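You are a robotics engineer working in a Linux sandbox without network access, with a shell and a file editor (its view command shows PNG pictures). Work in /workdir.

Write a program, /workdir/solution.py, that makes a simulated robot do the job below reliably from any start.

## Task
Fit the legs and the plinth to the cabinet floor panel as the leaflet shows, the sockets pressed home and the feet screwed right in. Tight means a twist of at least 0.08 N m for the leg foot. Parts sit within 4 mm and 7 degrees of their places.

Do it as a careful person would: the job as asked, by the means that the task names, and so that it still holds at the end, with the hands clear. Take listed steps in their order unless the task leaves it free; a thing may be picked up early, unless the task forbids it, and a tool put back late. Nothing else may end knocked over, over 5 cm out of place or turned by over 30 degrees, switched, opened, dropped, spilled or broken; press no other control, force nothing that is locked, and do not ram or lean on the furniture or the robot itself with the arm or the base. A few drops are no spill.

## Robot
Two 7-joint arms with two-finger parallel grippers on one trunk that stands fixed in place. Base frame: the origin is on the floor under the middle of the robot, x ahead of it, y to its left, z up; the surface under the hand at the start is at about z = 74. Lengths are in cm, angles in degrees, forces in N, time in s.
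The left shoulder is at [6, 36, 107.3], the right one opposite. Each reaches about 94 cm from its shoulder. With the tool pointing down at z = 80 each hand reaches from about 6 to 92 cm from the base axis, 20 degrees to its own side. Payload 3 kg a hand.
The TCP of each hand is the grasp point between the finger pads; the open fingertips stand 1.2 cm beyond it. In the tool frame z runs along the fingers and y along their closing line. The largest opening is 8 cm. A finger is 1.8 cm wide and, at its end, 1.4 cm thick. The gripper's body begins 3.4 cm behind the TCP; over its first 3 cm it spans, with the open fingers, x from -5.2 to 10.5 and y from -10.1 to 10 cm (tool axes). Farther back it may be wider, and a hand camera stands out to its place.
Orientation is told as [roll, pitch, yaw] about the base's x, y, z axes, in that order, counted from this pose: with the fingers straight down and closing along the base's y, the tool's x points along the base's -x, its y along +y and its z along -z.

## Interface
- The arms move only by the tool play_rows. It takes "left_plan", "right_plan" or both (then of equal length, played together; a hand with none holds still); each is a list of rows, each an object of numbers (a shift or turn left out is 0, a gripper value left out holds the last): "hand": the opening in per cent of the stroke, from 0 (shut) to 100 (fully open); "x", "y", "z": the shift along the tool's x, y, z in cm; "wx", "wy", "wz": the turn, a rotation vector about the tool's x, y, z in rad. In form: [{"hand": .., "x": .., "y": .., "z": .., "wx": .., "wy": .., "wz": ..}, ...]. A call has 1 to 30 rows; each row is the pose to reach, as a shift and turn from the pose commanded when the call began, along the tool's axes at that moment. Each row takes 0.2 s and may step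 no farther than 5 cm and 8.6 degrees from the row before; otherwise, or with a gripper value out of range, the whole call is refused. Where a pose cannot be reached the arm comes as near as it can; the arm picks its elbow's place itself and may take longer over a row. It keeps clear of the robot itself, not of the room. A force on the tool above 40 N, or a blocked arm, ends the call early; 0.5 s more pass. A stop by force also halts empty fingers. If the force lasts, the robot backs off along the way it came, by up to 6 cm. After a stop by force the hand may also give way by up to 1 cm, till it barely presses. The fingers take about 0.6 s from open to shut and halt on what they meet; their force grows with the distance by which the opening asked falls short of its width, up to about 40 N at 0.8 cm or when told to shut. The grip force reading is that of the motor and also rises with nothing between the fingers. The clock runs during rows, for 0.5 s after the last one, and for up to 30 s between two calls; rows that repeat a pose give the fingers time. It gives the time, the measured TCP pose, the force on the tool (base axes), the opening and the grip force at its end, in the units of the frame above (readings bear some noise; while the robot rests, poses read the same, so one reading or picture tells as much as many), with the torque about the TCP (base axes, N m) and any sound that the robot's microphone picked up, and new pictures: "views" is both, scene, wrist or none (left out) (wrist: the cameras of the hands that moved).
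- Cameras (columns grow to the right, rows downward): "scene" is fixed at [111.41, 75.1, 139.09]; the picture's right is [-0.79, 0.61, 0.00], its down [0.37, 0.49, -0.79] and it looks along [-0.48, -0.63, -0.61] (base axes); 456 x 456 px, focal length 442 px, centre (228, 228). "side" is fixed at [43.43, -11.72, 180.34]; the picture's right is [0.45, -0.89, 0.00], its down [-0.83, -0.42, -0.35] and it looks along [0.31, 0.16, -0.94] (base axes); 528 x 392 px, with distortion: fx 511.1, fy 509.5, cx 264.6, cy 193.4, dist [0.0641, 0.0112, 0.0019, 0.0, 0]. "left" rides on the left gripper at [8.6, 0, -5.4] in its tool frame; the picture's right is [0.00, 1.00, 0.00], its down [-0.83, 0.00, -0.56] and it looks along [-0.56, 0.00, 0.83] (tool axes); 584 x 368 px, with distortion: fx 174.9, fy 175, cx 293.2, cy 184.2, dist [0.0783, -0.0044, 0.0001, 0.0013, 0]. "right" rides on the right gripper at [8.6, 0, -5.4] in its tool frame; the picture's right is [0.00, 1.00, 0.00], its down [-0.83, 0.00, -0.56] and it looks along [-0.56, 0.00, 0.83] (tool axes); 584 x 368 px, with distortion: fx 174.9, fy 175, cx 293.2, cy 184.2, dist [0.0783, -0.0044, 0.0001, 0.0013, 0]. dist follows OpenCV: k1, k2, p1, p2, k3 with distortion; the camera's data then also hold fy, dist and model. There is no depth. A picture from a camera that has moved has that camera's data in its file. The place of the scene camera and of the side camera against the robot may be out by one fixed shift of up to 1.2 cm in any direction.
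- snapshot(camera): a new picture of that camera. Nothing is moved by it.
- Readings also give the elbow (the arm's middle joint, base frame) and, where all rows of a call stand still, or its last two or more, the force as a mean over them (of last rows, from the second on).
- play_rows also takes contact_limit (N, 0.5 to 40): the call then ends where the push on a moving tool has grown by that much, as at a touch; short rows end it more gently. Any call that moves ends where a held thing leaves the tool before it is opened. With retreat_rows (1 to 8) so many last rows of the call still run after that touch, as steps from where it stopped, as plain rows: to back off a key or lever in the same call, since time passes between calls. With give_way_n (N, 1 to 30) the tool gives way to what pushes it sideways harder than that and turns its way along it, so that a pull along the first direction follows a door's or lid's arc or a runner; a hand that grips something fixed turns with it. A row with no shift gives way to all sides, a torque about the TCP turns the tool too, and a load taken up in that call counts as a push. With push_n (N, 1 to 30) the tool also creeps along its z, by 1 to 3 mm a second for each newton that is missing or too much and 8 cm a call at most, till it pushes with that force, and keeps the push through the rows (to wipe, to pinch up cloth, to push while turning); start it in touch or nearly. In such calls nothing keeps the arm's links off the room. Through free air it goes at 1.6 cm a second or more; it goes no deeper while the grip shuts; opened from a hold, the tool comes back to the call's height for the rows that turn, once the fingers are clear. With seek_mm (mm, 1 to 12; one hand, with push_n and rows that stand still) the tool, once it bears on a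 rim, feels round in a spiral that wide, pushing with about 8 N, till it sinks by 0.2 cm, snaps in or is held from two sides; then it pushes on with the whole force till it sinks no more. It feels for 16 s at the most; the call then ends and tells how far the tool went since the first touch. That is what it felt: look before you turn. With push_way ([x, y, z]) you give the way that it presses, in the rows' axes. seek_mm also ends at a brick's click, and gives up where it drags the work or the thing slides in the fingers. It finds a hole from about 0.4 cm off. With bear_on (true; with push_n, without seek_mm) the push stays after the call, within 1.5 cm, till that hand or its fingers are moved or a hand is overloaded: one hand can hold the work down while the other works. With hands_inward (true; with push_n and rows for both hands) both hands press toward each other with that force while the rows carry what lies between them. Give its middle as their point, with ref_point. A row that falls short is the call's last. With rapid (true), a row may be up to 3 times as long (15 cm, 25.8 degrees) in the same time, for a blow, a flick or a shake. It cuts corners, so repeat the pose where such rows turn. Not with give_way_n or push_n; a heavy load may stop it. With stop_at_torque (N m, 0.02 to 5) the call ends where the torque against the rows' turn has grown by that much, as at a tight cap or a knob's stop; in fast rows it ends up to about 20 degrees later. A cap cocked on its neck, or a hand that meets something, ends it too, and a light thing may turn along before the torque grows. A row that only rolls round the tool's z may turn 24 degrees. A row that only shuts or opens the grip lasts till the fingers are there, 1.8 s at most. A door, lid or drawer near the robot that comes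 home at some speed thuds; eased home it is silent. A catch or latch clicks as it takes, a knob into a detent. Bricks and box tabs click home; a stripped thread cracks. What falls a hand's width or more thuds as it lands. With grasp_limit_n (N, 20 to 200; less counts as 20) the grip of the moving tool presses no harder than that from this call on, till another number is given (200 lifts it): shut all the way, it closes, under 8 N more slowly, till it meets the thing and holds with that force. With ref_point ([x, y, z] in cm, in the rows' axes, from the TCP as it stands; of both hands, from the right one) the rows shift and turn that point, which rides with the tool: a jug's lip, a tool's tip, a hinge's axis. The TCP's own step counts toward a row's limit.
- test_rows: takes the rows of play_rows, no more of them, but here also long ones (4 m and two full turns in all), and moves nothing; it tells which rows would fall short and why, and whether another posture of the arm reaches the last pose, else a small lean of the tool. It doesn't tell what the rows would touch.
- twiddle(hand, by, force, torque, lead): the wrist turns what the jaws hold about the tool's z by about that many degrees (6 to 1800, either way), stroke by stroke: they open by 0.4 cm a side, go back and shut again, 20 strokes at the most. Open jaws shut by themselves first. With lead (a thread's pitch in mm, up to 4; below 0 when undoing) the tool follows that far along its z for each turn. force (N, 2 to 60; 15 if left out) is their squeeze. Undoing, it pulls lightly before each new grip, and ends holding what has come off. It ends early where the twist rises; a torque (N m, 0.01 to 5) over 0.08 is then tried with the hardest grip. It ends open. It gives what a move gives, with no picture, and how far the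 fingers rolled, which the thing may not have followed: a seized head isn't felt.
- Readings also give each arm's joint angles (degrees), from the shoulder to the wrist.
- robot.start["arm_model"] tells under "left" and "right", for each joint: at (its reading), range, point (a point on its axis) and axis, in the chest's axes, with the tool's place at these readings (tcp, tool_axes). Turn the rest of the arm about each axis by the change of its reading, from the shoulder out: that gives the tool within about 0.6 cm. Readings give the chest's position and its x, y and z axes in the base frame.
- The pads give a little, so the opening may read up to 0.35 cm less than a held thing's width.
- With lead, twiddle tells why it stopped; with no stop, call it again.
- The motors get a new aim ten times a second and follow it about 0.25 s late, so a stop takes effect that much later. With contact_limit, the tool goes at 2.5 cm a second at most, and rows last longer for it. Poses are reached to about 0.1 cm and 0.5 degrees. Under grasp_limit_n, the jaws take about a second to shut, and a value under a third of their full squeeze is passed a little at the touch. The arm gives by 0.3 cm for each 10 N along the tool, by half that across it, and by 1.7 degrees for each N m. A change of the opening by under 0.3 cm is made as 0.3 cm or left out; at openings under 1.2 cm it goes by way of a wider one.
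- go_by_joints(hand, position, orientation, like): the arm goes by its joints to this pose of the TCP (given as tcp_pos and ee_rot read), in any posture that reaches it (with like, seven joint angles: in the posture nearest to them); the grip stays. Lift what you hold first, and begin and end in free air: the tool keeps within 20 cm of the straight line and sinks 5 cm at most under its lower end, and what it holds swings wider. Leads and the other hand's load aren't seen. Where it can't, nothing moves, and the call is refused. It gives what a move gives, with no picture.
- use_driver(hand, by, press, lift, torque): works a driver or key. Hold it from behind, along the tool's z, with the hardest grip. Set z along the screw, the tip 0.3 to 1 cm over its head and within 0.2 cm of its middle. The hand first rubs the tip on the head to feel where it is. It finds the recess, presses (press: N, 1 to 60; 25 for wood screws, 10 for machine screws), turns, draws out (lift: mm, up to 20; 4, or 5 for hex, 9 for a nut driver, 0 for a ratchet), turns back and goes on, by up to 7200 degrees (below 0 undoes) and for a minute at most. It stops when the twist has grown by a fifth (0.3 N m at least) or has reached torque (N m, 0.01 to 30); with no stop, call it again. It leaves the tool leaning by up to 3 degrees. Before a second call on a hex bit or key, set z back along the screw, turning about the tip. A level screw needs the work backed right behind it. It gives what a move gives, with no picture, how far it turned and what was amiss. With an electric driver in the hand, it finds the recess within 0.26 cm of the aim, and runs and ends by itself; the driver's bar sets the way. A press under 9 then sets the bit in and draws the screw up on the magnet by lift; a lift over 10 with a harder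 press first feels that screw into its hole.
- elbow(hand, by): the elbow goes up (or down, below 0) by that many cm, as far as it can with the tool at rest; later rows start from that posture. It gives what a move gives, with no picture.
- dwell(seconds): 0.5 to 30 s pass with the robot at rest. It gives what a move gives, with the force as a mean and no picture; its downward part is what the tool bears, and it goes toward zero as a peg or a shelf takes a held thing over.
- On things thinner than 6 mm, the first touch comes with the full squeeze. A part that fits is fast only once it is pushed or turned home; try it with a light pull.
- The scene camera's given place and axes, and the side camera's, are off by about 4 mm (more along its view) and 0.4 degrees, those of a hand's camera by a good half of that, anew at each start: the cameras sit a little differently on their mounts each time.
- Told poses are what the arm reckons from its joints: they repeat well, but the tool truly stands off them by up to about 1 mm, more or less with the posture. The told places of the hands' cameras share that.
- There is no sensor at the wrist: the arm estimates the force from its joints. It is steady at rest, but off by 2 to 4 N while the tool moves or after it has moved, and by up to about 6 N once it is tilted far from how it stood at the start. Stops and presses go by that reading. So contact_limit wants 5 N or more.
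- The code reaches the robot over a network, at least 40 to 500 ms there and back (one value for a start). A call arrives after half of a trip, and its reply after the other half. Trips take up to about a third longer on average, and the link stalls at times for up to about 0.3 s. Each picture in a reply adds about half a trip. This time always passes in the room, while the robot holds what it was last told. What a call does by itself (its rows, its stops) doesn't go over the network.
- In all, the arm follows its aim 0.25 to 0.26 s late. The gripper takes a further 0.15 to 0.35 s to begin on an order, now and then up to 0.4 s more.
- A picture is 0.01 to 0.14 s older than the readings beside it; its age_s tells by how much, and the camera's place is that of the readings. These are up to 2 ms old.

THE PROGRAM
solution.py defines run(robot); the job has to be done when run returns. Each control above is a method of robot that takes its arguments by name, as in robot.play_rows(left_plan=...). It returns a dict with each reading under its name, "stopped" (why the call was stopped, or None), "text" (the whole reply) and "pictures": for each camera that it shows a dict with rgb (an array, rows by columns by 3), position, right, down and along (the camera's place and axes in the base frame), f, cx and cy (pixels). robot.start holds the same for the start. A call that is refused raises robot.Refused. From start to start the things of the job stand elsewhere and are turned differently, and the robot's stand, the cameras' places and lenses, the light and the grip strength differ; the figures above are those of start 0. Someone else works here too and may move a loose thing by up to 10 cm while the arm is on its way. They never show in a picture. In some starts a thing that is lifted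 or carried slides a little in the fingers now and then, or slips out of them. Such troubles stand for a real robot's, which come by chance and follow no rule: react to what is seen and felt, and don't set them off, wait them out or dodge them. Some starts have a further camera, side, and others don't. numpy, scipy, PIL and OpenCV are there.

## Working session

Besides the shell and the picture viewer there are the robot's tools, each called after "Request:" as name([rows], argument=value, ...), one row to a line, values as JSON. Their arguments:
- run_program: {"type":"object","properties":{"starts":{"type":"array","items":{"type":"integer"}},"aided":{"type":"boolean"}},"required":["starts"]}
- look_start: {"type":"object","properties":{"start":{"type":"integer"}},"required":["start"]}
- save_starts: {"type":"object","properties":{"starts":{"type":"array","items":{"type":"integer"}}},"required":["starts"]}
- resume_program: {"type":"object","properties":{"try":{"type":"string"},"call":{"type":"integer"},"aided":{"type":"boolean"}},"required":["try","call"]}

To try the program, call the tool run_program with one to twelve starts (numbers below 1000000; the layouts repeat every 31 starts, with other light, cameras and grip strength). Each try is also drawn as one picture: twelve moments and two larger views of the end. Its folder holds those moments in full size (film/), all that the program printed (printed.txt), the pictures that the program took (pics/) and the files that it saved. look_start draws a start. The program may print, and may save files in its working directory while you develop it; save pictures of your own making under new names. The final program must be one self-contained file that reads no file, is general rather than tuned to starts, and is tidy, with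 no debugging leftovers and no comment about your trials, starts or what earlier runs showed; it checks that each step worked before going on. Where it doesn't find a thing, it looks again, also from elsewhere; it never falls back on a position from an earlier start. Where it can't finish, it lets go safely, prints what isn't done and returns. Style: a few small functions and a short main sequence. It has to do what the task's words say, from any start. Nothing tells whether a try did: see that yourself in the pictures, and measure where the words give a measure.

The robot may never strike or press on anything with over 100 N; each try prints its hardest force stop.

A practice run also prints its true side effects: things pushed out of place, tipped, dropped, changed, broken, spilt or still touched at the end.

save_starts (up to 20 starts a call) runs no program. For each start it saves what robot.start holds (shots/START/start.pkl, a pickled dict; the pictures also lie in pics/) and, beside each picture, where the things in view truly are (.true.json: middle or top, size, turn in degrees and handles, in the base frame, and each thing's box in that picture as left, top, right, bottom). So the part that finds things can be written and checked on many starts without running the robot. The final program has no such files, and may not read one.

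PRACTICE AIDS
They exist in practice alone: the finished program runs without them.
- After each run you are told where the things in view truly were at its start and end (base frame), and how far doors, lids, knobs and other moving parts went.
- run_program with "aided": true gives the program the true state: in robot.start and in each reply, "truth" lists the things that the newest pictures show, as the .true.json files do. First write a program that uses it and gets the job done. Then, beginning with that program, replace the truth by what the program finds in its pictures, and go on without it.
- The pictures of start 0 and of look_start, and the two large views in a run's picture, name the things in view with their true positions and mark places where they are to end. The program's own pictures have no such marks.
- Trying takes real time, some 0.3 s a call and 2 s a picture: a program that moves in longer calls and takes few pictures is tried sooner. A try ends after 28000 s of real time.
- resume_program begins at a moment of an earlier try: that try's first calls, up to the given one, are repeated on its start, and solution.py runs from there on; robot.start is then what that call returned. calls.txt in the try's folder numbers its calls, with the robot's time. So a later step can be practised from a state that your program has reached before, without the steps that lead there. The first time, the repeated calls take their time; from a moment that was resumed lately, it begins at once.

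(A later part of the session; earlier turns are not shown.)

Request:
run_program(starts=[0], aided=true)

```text
start 0: the program ran to its end; ended at 49 s after 36 calls; force stops 0; side effects: none; picture: runs/003_start0/film.png
truly, at the start (base frame, cm): cabinet floor panel middle [69.9, 10.8, 74.9], turned -86.0 degrees; leg tube middle [86.5, -13.9, 80.2], turned -100.0 degrees; leg tube middle [85.4, -19.8, 80.2], turned -100.0 degrees; leg tube middle [84.3, -25.7, 80.2], turned -100.0 degrees; leg tube middle [83.2, -31.6, 80.2], turned -100.0 degrees; plinth clip middle [81.3, 44.1, 77.1], turned -80.0 degrees; plinth clip middle [82.9, 35.3, 77.1], turned -80.0 degrees; plinth middle [72.7, 49.7, 83.6], turned 10.0 degrees; leg socket middle [64.7, 41.1, 77.1], turned -80.0 degrees; leg foot middle [67.5, -14.5, 76.1], turned -100.0 degrees; leg socket middle [66.3, 32.2, 77.1], turned -80.0 degrees; leg foot middle [68.9, -35.0, 75.8], turned -85.0 degrees; leg socket middle [72.5, 42.5, 77.1], turned -80.0 degrees; leg foot middle [76.4, -16.1, 76.1], turned -100.0 degrees; leg socket middle [74.2, 33.7, 77.1], turned -80.0 degrees; leg foot middle [65.7, -24.3, 76.1], turned -123.0 degrees
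truly, at the end (base frame, cm): cabinet floor panel middle [69.9, 10.8, 74.9], turned -86.0 degrees; leg tube middle [86.5, -13.9, 80.2], turned -100.0 degrees; leg tube middle [85.4, -19.8, 80.2], turned -100.0 degrees; leg tube middle [84.3, -25.7, 80.2], turned -100.0 degrees; leg tube middle [83.2, -31.6, 80.2], turned -100.0 degrees; plinth clip middle [81.3, 44.1, 77.1], turned -80.0 degrees; plinth clip middle [82.9, 35.3, 77.1], turned -80.0 degrees; plinth middle [72.7, 49.7, 83.6], turned 10.0 degrees; leg socket middle [64.7, 41.1, 77.1], turned -80.0 degrees; leg foot middle [67.5, -14.5, 76.1], turned -100.0 degrees; leg socket middle [66.3, 32.2, 77.1], turned -80.0 degrees; leg foot middle [68.9, -35.0, 75.8], turned -85.0 degrees; leg socket middle [72.5, 42.5, 77.1], turned -80.0 degrees; leg foot middle [76.4, -16.1, 76.1], turned -100.0 degrees; leg socket middle [74.2, 33.7, 77.1], turned -80.0 degrees; leg foot middle [65.7, -24.3, 76.1], turned -123.0 degrees
, -25.11, 99.96] [0.0, -0.3, -0.1] F [1.2, -0.8, -0.5] T [0.04, 0.12, 0.01] w 7.99 0.0 None {"right joints allow a turn about the tool's z of": [100.0, -220.0]}
t31.6 left [66.26, 32.13, 100.04] [-0.1, 0.1, 10.0] F [0.4, 0.0, -0.5] T [-0.07, 0.05, -0.01] w 7.99 0.1 None {"left joints allow a turn about the tool's z of": [230.0, -110.0]}
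t33.4 left [66.33, 32.31, 82.02] [0.0, -0.1, 9.9] F [-0.5, 0.3, 1.1] T [0.04, -0.19, -0.07] w 7.99 0.1 None {"left joints allow a turn about the tool's z of": [260.0, -140.0]}
t35.6 left [82.89, 35.34, 80.99] [0.0, 0.0, 9.9] F [0.5, -0.5, 0.0] T [0.02, 0.01, -0.08] w 7.99 0.1 None {"left joints allow a turn about the tool's z of": [240.0, -120.0]}
t37.9 left [74.98, 32.91, 99.91] [0.0, -0.2, 10.0] F [0.3, 0.7, -1.1] T [0.15, -0.15, -0.09] w 7.99 0.1 None {"left joints allow a turn about the tool's z of": [240.0, -110.0]}
t41.1 left [72.04, 38.03, 100.05] [0.0, 0.1, 100.4] F [-0.6, 1.3, 0.4] T [-0.02, -0.2, 0.02] w 7.99 0.0 None {"left joints allow a turn about the tool's z of": [330.0, -30.0]}
t42.7 left [71.9, 38.08, 86.09] [0.1, 0.0, 99.6] F [1.2, -0.5, 1.2] T [0.05, -0.03, 0.02] w 7.99 0.1 None {"left joints allow a turn about the tool's z of": [340.0, -50.0]}
t44.3 left [64.99, 40.88, 84.0] [0.0, 0.1, 100.1] F [0.3, -0.5, -0.4] T [0.15, -0.16, -0.04] w 7.99 0.2 None {"left joints allow a turn about the tool's z of": [340.0, -60.0]}
t46.4 left [81.01, 44.15, 81.99] [0.3, -0.4, 100.1] F [-0.3, -0.2, 0.9] T [0.02, -0.15, -0.19] w 7.99 0.1 None {"left joints allow a turn about the tool's z of": [320.0, -40.0]}
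time_s: 46.4
left_tcp_pos: [81.01, 44.15, 81.99]
left_ee_rot: [0.3, -0.4, 100.1]
left_ft_force: [-0.3, -0.2, 0.9]
left_wrist_torque: [0.02, -0.15, -0.19]
left_gripper_width: 7.99
left_finger_force: 0.1
left_joint angles: [1.8, 56.4, -11.7, 69.6, 11.3, 55.5, 88.8]
left_elbow: [36.78, 36.7, 118.1]
right_tcp_pos: [60.03, -25.05, 99.99]
right_ee_rot: [0.0, -0.1, 0.0]
right_ft_force: [1.2, 0.5, 0.0]
right_wrist_torque: [-0.08, 0.16, 0.02]
right_gripper_width: 7.99
right_finger_force: 0.0
right_joint angles: [3.3, 5.2, 8.3, 123.2, -1.1, 51.5, 12.2]
right_elbow: [16.9, -34.22, 138.0]
left joints allow a turn about the tool's z of: [320.0, -40.0]
chest position: [-0.01, -0.02, 107.31]
chest axes: [[1.0, 0.0, 0.0001], [0.0, 1.0, 0.0], [-0.0001, 0.0, 1.0]]
t49.0 left [71.87, 37.94, 99.97] [-0.2, 0.1, 100.1] F [1.7, 0.6, 0.6] T [0.05, 0.09, 0.05] w 7.99 0.0 None {"left joints allow a turn about the tool's z of": [330.0, -30.0]}
```

```bash
cd /workdir; ls runs/003_start0 runs/003_start0/*/; cat runs/003_start0/calls.txt | head -20; head -20 runs/003_start0/printed.txt | cut -c1-300
cat > mont.py <<'E'
import sys,cv2,numpy as np
# usage: mont.py out scale cols files...
out,sc,cols=sys.argv[1],float(sys.argv[2]),int(sys.argv[3])
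ims=[]
for f in sys.argv[4:]:
    crop=None
    if ':' in f:
        f,c=f.split(':'); crop=list(map(int,c.split(',')))
    im=cv2.imread(f)
    if crop: im=im[crop[1]:crop[3],crop[0]:crop[2]]
    im=cv2.resize(im,None,fx=sc,fy=sc,interpolation=cv2.INTER_CUBIC if sc>1 else cv2.INTER_AREA)
    cv2.putText(im,f.split('/')[-1][:-4],(3,14),0,0.5,(0,255,255),1)
    ims.append(im)
H=max(i.shape[0] for i in ims);W=max(i.shape[1] for i in ims)
ims=[np.pad(i,((0,H-i.shape[0]),(0,W-i.shape[1]),(0,0))) for i in ims]
while len(ims)%cols: ims.append(ims[0]*0)
cv2.imwrite(out,np.vstack([np.hstack(ims[i:i+cols]) for i in range(0,len(ims),cols)]))
E
d=runs/003_start0; python3 mont.py v/a.png 2.5 1 $d/leaf1.png $d/leaf2.png;  python3 mont.py v/b.png 1.6 2 $d/{panel0,panel1,feet0,feet1,tube0,tube1}.png; python3 mont.py v/c.png 1.6 2 $d/{sock0,clip0,pl0,pl1,pl2}.png
```

```text
runs/003_start0:
calls.txt
clip0.pkl
clip0.png
feet0.pkl
feet0.png
feet1.pkl
feet1.png
film
film.png
leaf0.pkl
leaf0.png
leaf1.pkl
leaf1.png
leaf2.pkl
leaf2.png
panel0.pkl
panel0.png
panel1.pkl
panel1.png
pics
pl0.pkl
pl0.png
pl1.pkl
pl1.png
pl2.pkl
pl2.png
printed.txt
sock0.pkl
sock0.png
solution.py
tube0.pkl
tube0.png
tube1.pkl
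tube1.png

runs/003_start0/film/:
00_0s.png
01_6s.png
02_11s.png
03_11s.png
04_18s.png
05_23s.png
06_30s.png
07_36s.png
08_41s.png
09_41s.png
10_46s.png
11_49s.png

runs/003_start0/pics/:
000_left.json
000_left.png
000_right.json
000_right.png
000_scene.json
000_scene.png
000_side.json
000_side.png
003_right.json
003_right.png
006_right.json
006_right.png
008_right.json
008_right.png
010_right.json
010_right.png
013_right.json
013_right.png
017_right.json
017_right.png
019_right.json
019_right.png
023_right.json
023_right.png
025_right.json
025_right.png
030_left.json
030_left.png
033_left.json
033_left.png
038_left.json
038_left.png
040_left.json
040_left.png
043_left.json
043_left.png
1 1.3 s play_rows
2 3.7 s play_rows
3 3.9 s snapshot
4 5.6 s play_rows
5 5.9 s snapshot
6 7.5 s play_rows
7 7.8 s snapshot
8 9.4 s play_rows
9 9.6 s snapshot
10 11.4 s play_rows
11 11.6 s snapshot
12 15.3 s play_rows
13 17.6 s play_rows
14 17.9 s snapshot
15 20.4 s play_rows
16 20.6 s snapshot
17 22.9 s play_rows
18 25.5 s play_rows
19 25.7 s snapshot
20 26.9 s play_rows
dict_keys(['stopped', 'text', 'time_s', 'left_tcp_pos', 'left_ee_rot', 'left_ft_force', 'left_wrist_torque', 'left_gripper_width', 'left_finger_force', 'left_joint angles', 'left_elbow', 'right_tcp_pos', 'right_ee_rot', 'right_ft_force', 'right_wrist_torque', 'right_gripper_width', 'right_finger_for
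t1.3 left [58.96, 45.06, 102.0] [-0.1, 0.0, 0.0] F [0.2, -0.3, -2.3] T [0.04, -0.18, 0.07] w 7.99 0.1 None {"left joints allow a turn about the tool's z of": [190.0, -120.0]}
t3.7 right [72.03, 9.92, 100.02] [-0.2, -24.9, -0.2] F [1.9, -1.6, 0.5] T [0.13, 0.15, 0.07] w 7.99 0.1 None {"right joints allow a turn about the tool's z of": [90.0, -270.0]}
dict_keys(['stopped', 'text', 'taken', 'truth', 'pictures']) taken
t5.6 right [78.25, 12.54, 97.34] [0.0, -25.0, 0.4] F [2.8, -1.5, -0.8] T [0.14, 0.17, 0.08] w 7.99 0.1 None {'right hand out of reach, approached as far as the arm can': 'row 2 (row 2: the arm is stretched; short by 0.4 cm and 0.0 degrees)', "right joints allow a turn about the tool's z of": [80.0, 
t7.5 right [81.97, 2.09, 96.18] [0.2, -25.1, 0.0] F [2.0, -0.6, 1.2] T [0.01, 0.14, 0.02] w 7.99 0.1 None {"right joints allow a turn about the tool's z of": [90.0, -260.0]}
t9.4 right [77.63, 4.82, 95.66] [0.0, -7.2, -0.4] F [2.1, -0.6, 0.9] T [0.08, 0.12, 0.03] w 7.99 0.0 None {'right hand out of reach, approached as far as the arm can': 'row 3 (row 3: the arm is stretched; short by 1.0 cm and 4.0 degrees)', "right joints allow a turn about the tool's z of": [90.0, -2
t11.4 right [70.05, 10.05, 85.07] [0.0, -0.2, -0.1] F [0.9, -0.5, 0.1] T [0.05, 0.06, -0.05] w 7.99 0.1 None {"right joints allow a turn about the tool's z of": [90.0, -260.0]}
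t15.3 right [65.2, -25.01, 94.93] [0.1, 0.4, 0.0] F [-0.4, -1.0, 1.1] T [0.13, -0.07, -0.06] w 7.99 0.0 None {"right joints allow a turn about the tool's z of": [110.0, -250.0]}
t17.6 right [67.95, -20.07, 82.05] [0.2, -0.1, 0.1] F [-0.1, 0.9, -0.2] T [-0.15, -0.09, -0.01] w 7.99 0.0 None {"right joints allow a turn about the tool's z of": [140.0, -260.0]}
t20.4 right [69.02, -34.87, 80.08] [0.0, -0.1, 0.2] F [-0.2, 0.0, -0.4] T [-0.08, 0.06, 0.01] w 7.99 0.1 None {"right joints allow a turn about the tool's z of": [150.0, -240.0]}
t22.9 right [68.87, -34.98, 91.9] [0.0, -0.1, 0.2] F [1.2, -0.4, 0.8] T [0.03, 0.06, -0.02] w 7.99 0.0 None {"right joints allow a turn about the tool's z of": [150.0, -240.0]}
t25.5 right [85.02, -20.12, 89.91] [0.0, 0.2, -0.4] F [1.2, -1.1, -1.1] T [0.04, 0.06, 0.0] w 7.99 0.1 None {"right joints allow a turn about the tool's z of": [110.0, -220.0]}
t26.9 right [85.03, -20.12, 89.95] [0.0, 0.1, -0.4] F [1.2, -1.0, -1.0] T [0.04, 0.05, -0.02] w 7.99 0.1 None {'right hand out of reach, approached as far as the arm can': 'row 1 (row 1: the arm is stretched; short by 0.1 cm and 6.0 degrees)', "right joints allow a turn about the tool's z of": [110.
t29.9 right [59.92, -25.11, 99.96] [0.0, -0.3, -0.1] F [1.2, -0.8, -0.5] T [0.04, 0.12, 0.01] w 7.99 0.0 None {"right joints allow a turn about the tool's z of": [100.0, -220.0]}
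t31.6 left [66.26, 32.13, 100.04] [-0.1, 0.1, 10.0] F [0.4, 0.0, -0.5] T [-0.07, 0.05, -0.01] w 7.99 0.1 None {"left joints allow a turn about the tool's z of": [230.0, -110.0]}
t33.4 left [66.33, 32.31, 82.02] [0.0, -0.1, 9.9] F [-0.5, 0.3, 1.1] T [0.04, -0.19, -0.07] w 7.99 0.1 None {"left joints allow a turn about the tool's z of": [260.0, -140.0]}
t35.6 left [82.89, 35.34, 80.99] [0.0, 0.0, 9.9] F [0.5, -0.5, 0.0] T [0.02, 0.01, -0.08] w 7.99 0.1 None {"left joints allow a turn about the tool's z of": [240.0, -120.0]}
t37.9 left [74.98, 32.91, 99.91] [0.0, -0.2, 10.0] F [0.3, 0.7, -1.1] T [0.15, -0.15, -0.09] w 7.99 0.1 None {"left joints allow a turn about the tool's z of": [240.0, -110.0]}
t41.1 left [72.04, 38.03, 100.05] [0.0, 0.1, 100.4] F [-0.6, 1.3, 0.4] T [-0.02, -0.2, 0.02] w 7.99 0.0 None {"left joints allow a turn about the tool's z of": [330.0, -30.0]}
```

View /workdir/v/a.png

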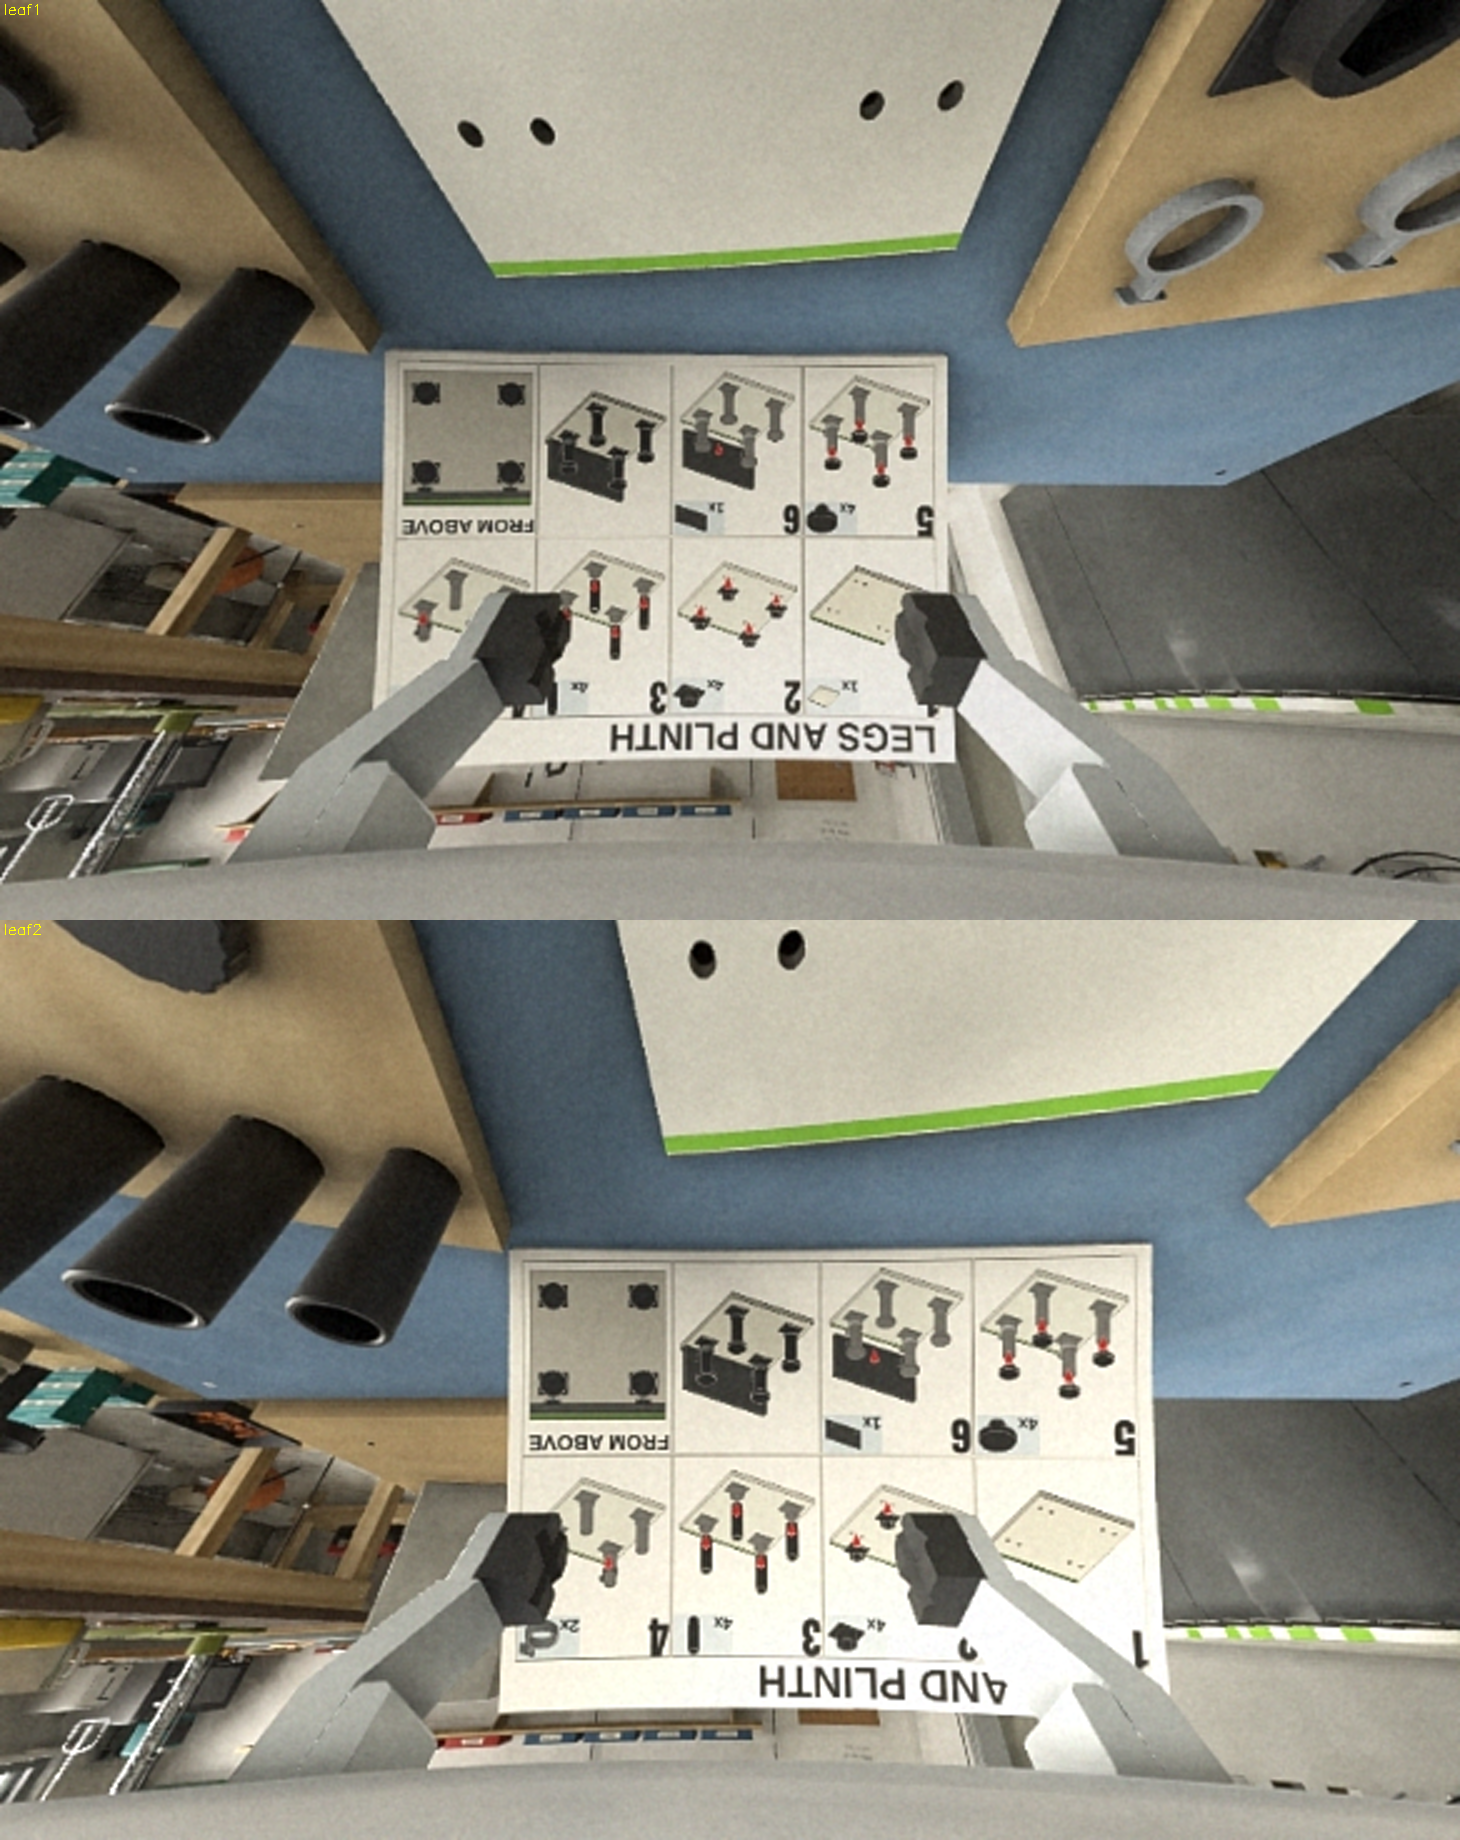

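View /workdir/v/b.png

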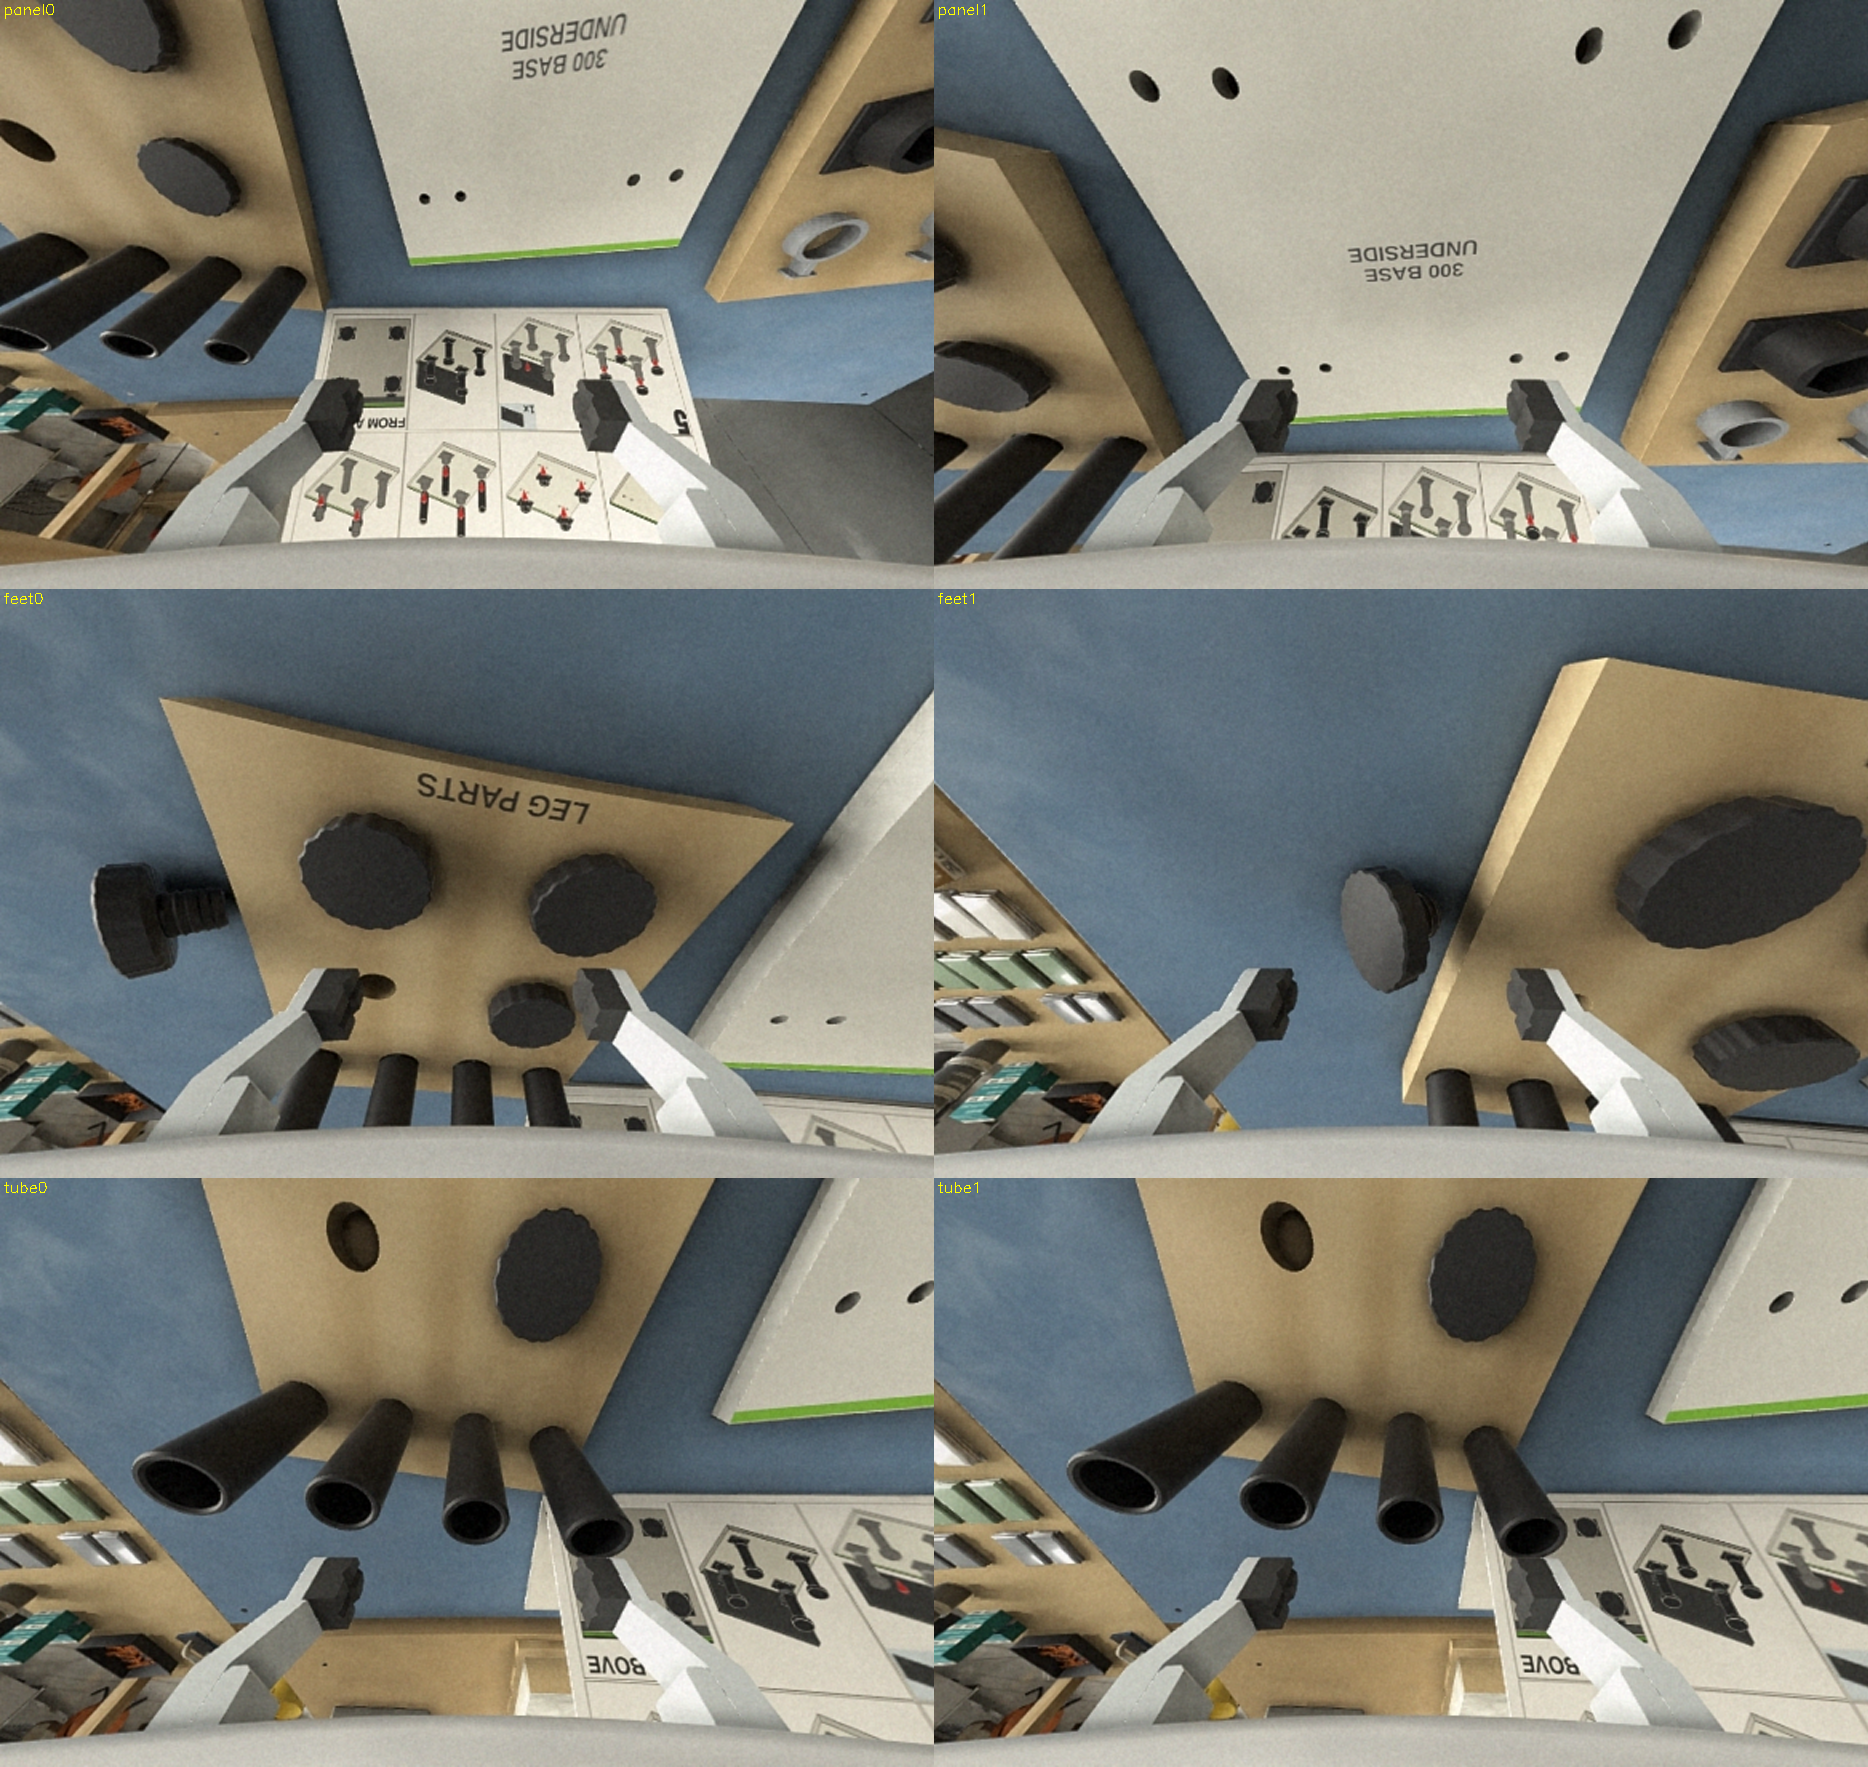

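View /workdir/v/c.png

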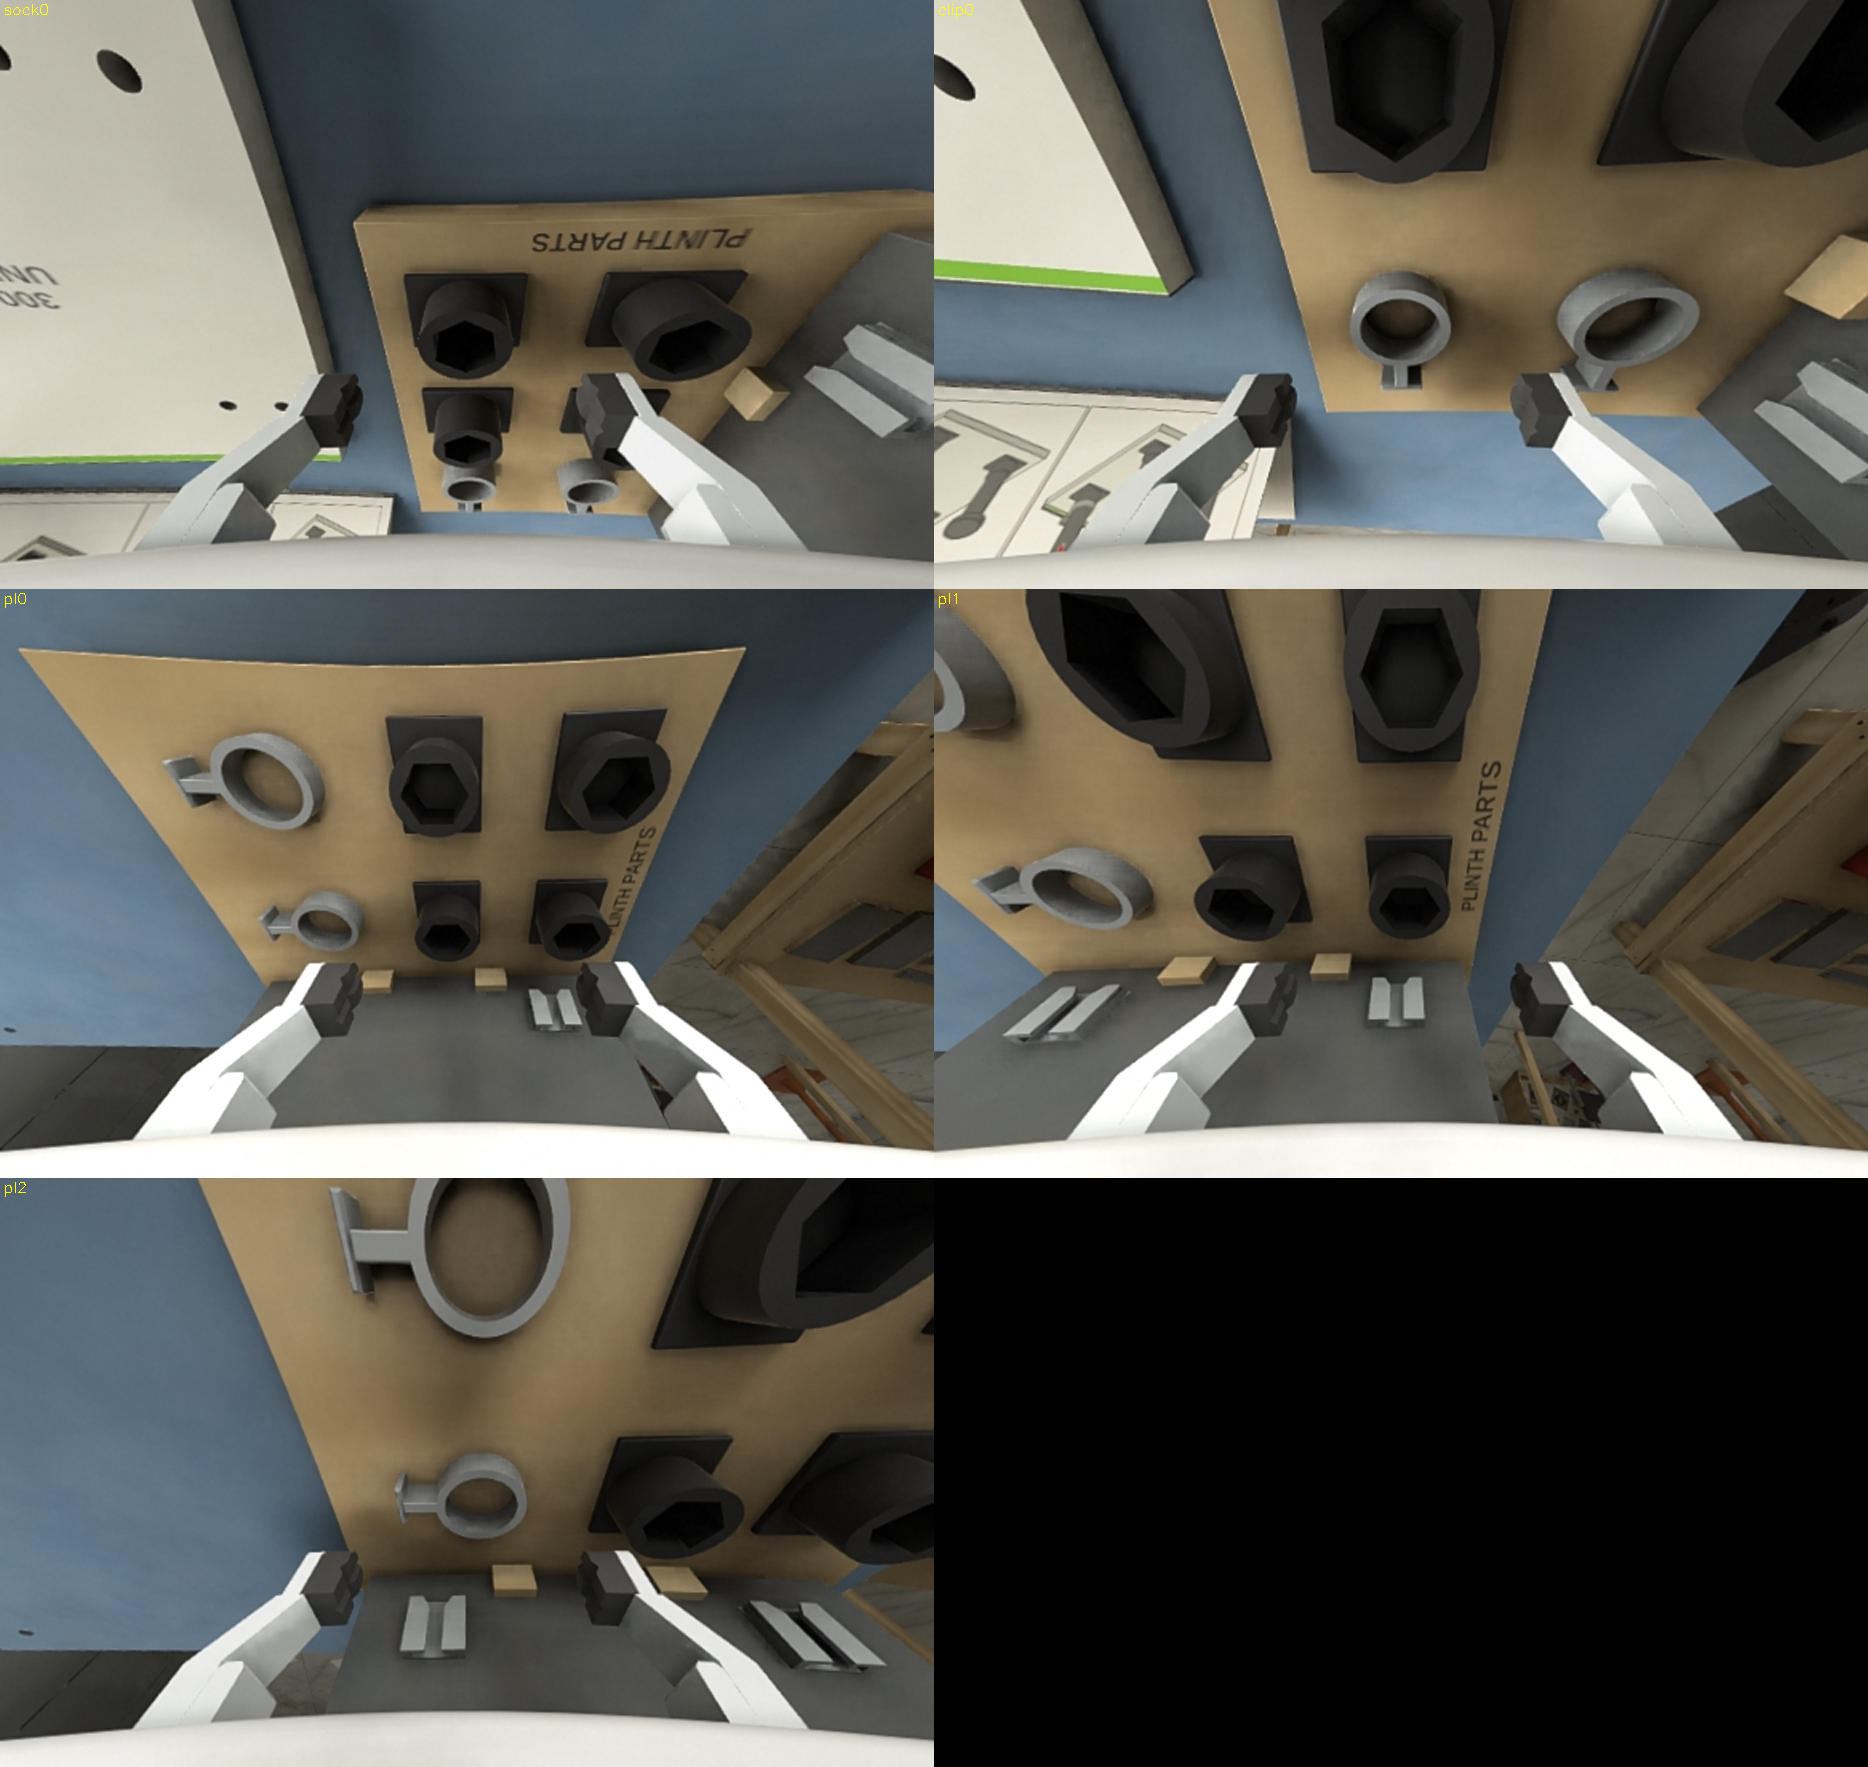

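```bash
cd /workdir; cat > geo.py <<'E'
import numpy as np, cv2, pickle, json
class Cam:
    def __init__(s,p):
        s.p=np.array(p['position'],float); s.R=np.array([p['right'],p['down'],p['along']],float)
        s.K=np.array([[p['f'],0,p['cx']],[0,p.get('fy',p['f']),p['cy']],[0,0,1.]]); s.d=np.array(p.get('dist',[0]*5),float); s.rgb=p.get('rgb')
    def proj(s,P):
        P=np.array(P,float); sh=P.shape[:-1]; q=(P.reshape(-1,3)-s.p)@s.R.T
        x,y=q[:,0]/q[:,2],q[:,1]/q[:,2]; r2=x*x+y*y; k1,k2,p1,p2,k3=s.d
        g=1+k1*r2+k2*r2**2+k3*r2**3
        return np.stack([s.K[0,0]*(x*g+2*p1*x*y+p2*(r2+2*x*x))+s.K[0,2],s.K[1,1]*(y*g+p1*(r2+2*y*y)+2*p2*x*y)+s.K[1,2]],-1).reshape(*sh,2)
    def ray(s,uv):
        uv=np.array(uv,float).reshape(-1,1,2)
        n=cv2.undistortPointsIter(uv,s.K,s.d,None,None,(3,50,1e-9))[:,0]
        d=np.c_[n,np.ones(len(n))]@s.R
        return d/np.linalg.norm(d,axis=1)[:,None]
    def plane(s,uv,z):
        d=s.ray(uv); return s.p+d*((z-s.p[2])/d[:,2])[:,None]
    def ortho(s,c,ex,ey,w,h,res):
        u,v=np.meshgrid((np.arange(int(w/res))+.5)*res-w/2,(np.arange(int(h/res))+.5)*res-h/2)
        P=np.array(c)+u[...,None]*np.array(ex)+v[...,None]*np.array(ey)
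        m=s.proj(P).astype('f4')
        return cv2.remap(s.rgb,m[...,0],m[...,1],cv2.INTER_CUBIC)
def load(f):
    r=pickle.load(open(f,'rb')); return Cam(list(r['pictures'].values())[0])
def grid(im,w,h,res,step=1,gain=1,gamma=1):
    im=(np.clip((im[...,::-1]/255.*gain),0,1)**gamma*255).astype('u1').copy()
    for k in range(-int(w/2/step),int(w/2/step)+1):
        x=int(round((k*step+w/2)/res)); 
        for j in range(-int(h/2/step),int(h/2/step)+1):
            y=int(round((j*step+h/2)/res)); cv2.drawMarker(im,(x,y),(0,255,255) if k and j else (0,0,255),cv2.MARKER_CROSS,5)
    return im
def ax(yaw):
    a=np.radians(yaw); return np.array([np.cos(a),np.sin(a),0]),np.array([-np.sin(a),np.cos(a),0])
E
cat > t2.py <<'E'
from geo import *
d='runs/003_start0/'
ex,ey=ax(4)
for n in ['leaf0','leaf1','leaf2','panel0','panel1']:
    c=load(d+n+'.pkl')
    im=c.ortho([69.9,10.8,75.8],ex,ey,29,26,0.05).mean(2)
    m=(im<0.55*np.median(im[im>100]))&(im>0)
    k,l,st,ce=cv2.connectedComponentsWithStats(m.astype('u1'))
    print(n,[(round((x+.5)*.05-14.5,2),round((y+.5)*.05-13,2),round(2*np.sqrt(s[4]/np.pi)*.05,2)) for s,(x,y) in zip(st,ce) if 120<s[4]<600 and abs(s[2]-s[3])<5])
c=load(d+'pl0.pkl'); ex,ey=ax(10)
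out=[]
for cen,z,g in [([66.3,32.2],79.0,.5),([74.2,33.7],79.0,.5),([74.2,33.7],76.8,.5),([82.9,35.3],77.8,1)]:
    out.append(grid(c.ortho([*cen,z],ex,-ey,8,8,0.02),8,8,0.02,gamma=g))
o2=[]
c=load(d+'pl2.pkl'); o2.append(grid(c.ortho([82.9,35.3,77.8],ex,-ey,8,8,0.02),8,8,0.02))
o2.append(grid(c.ortho([81.3,44.1,77.8],ex,-ey,8,8,0.02),8,8,0.02))
p=np.array([72.7,49.7,80.4])-ey*1.25
o2.append(grid(c.ortho(p+ex*8.5,ex,[0,0,-1],8,8,0.02),8,8,0.02))
c=load(d+'pl1.pkl');o2.append(grid(c.ortho(p-ex*8.5,ex,[0,0,-1],8,8,0.02),8,8,0.02))
cv2.imwrite('v/a.png',np.vstack([np.hstack(out),np.hstack(o2)]))
# table and leaflet
import glob
for s in [0,1,5,13,25,26]:
    st=pickle.load(open(f'shots/{s}/start.pkl','rb'))
    ims=[Cam(st['pictures'][k]).ortho([75,10,74],[0,-1,0],[-1,0,0],130,70,0.3) for k in ['side','left']]
    o=np.hstack([grid(i,130,70,.3,10) for i in ims]); out=o if s==0 else np.vstack([out,o])
cv2.imwrite('v/b.png',out)
E
python3 t2.py
```

```text
leaf0 [(np.float64(7.98), np.float64(-10.62), np.float64(0.92)), (np.float64(7.98), np.float64(-7.42), np.float64(0.92)), (np.float64(7.94), np.float64(6.97), np.float64(0.91)), (np.float64(7.95), np.float64(10.17), np.float64(0.9))]
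leaf1 [(np.float64(7.99), np.float64(-10.54), np.float64(0.95)), (np.float64(7.98), np.float64(-7.33), np.float64(0.95)), (np.float64(7.93), np.float64(7.05), np.float64(0.95)), (np.float64(7.93), np.float64(10.24), np.float64(0.94))]
leaf2 [(np.float64(7.98), np.float64(-10.54), np.float64(0.94)), (np.float64(7.98), np.float64(-7.36), np.float64(0.93))]
panel0 [(np.float64(7.87), np.float64(-10.59), np.float64(0.89)), (np.float64(7.88), np.float64(-7.42), np.float64(0.89)), (np.float64(7.83), np.float64(6.9), np.float64(0.91)), (np.float64(7.83), np.float64(10.09), np.float64(0.89))]
panel1 [(np.float64(-9.27), np.float64(-10.51), np.float64(0.94)), (np.float64(7.77), np.float64(-10.52), np.float64(0.89)), (np.float64(-9.28), np.float64(-7.34), np.float64(0.94)), (np.float64(7.75), np.float64(-7.36), np.float64(0.88)), (np.float64(-1.47), np.float64(1.27), np.float64(0.63)), (np.float64(-9.32), np.float64(6.86), np.float64(0.93)), (np.float64(7.73), np.float64(6.92), np.float64(0.86)), (np.float64(-9.33), np.float64(10.0), np.float64(0.89)), (np.float64(7.71), np.float64(10.12), np.float64(0.89))]
```

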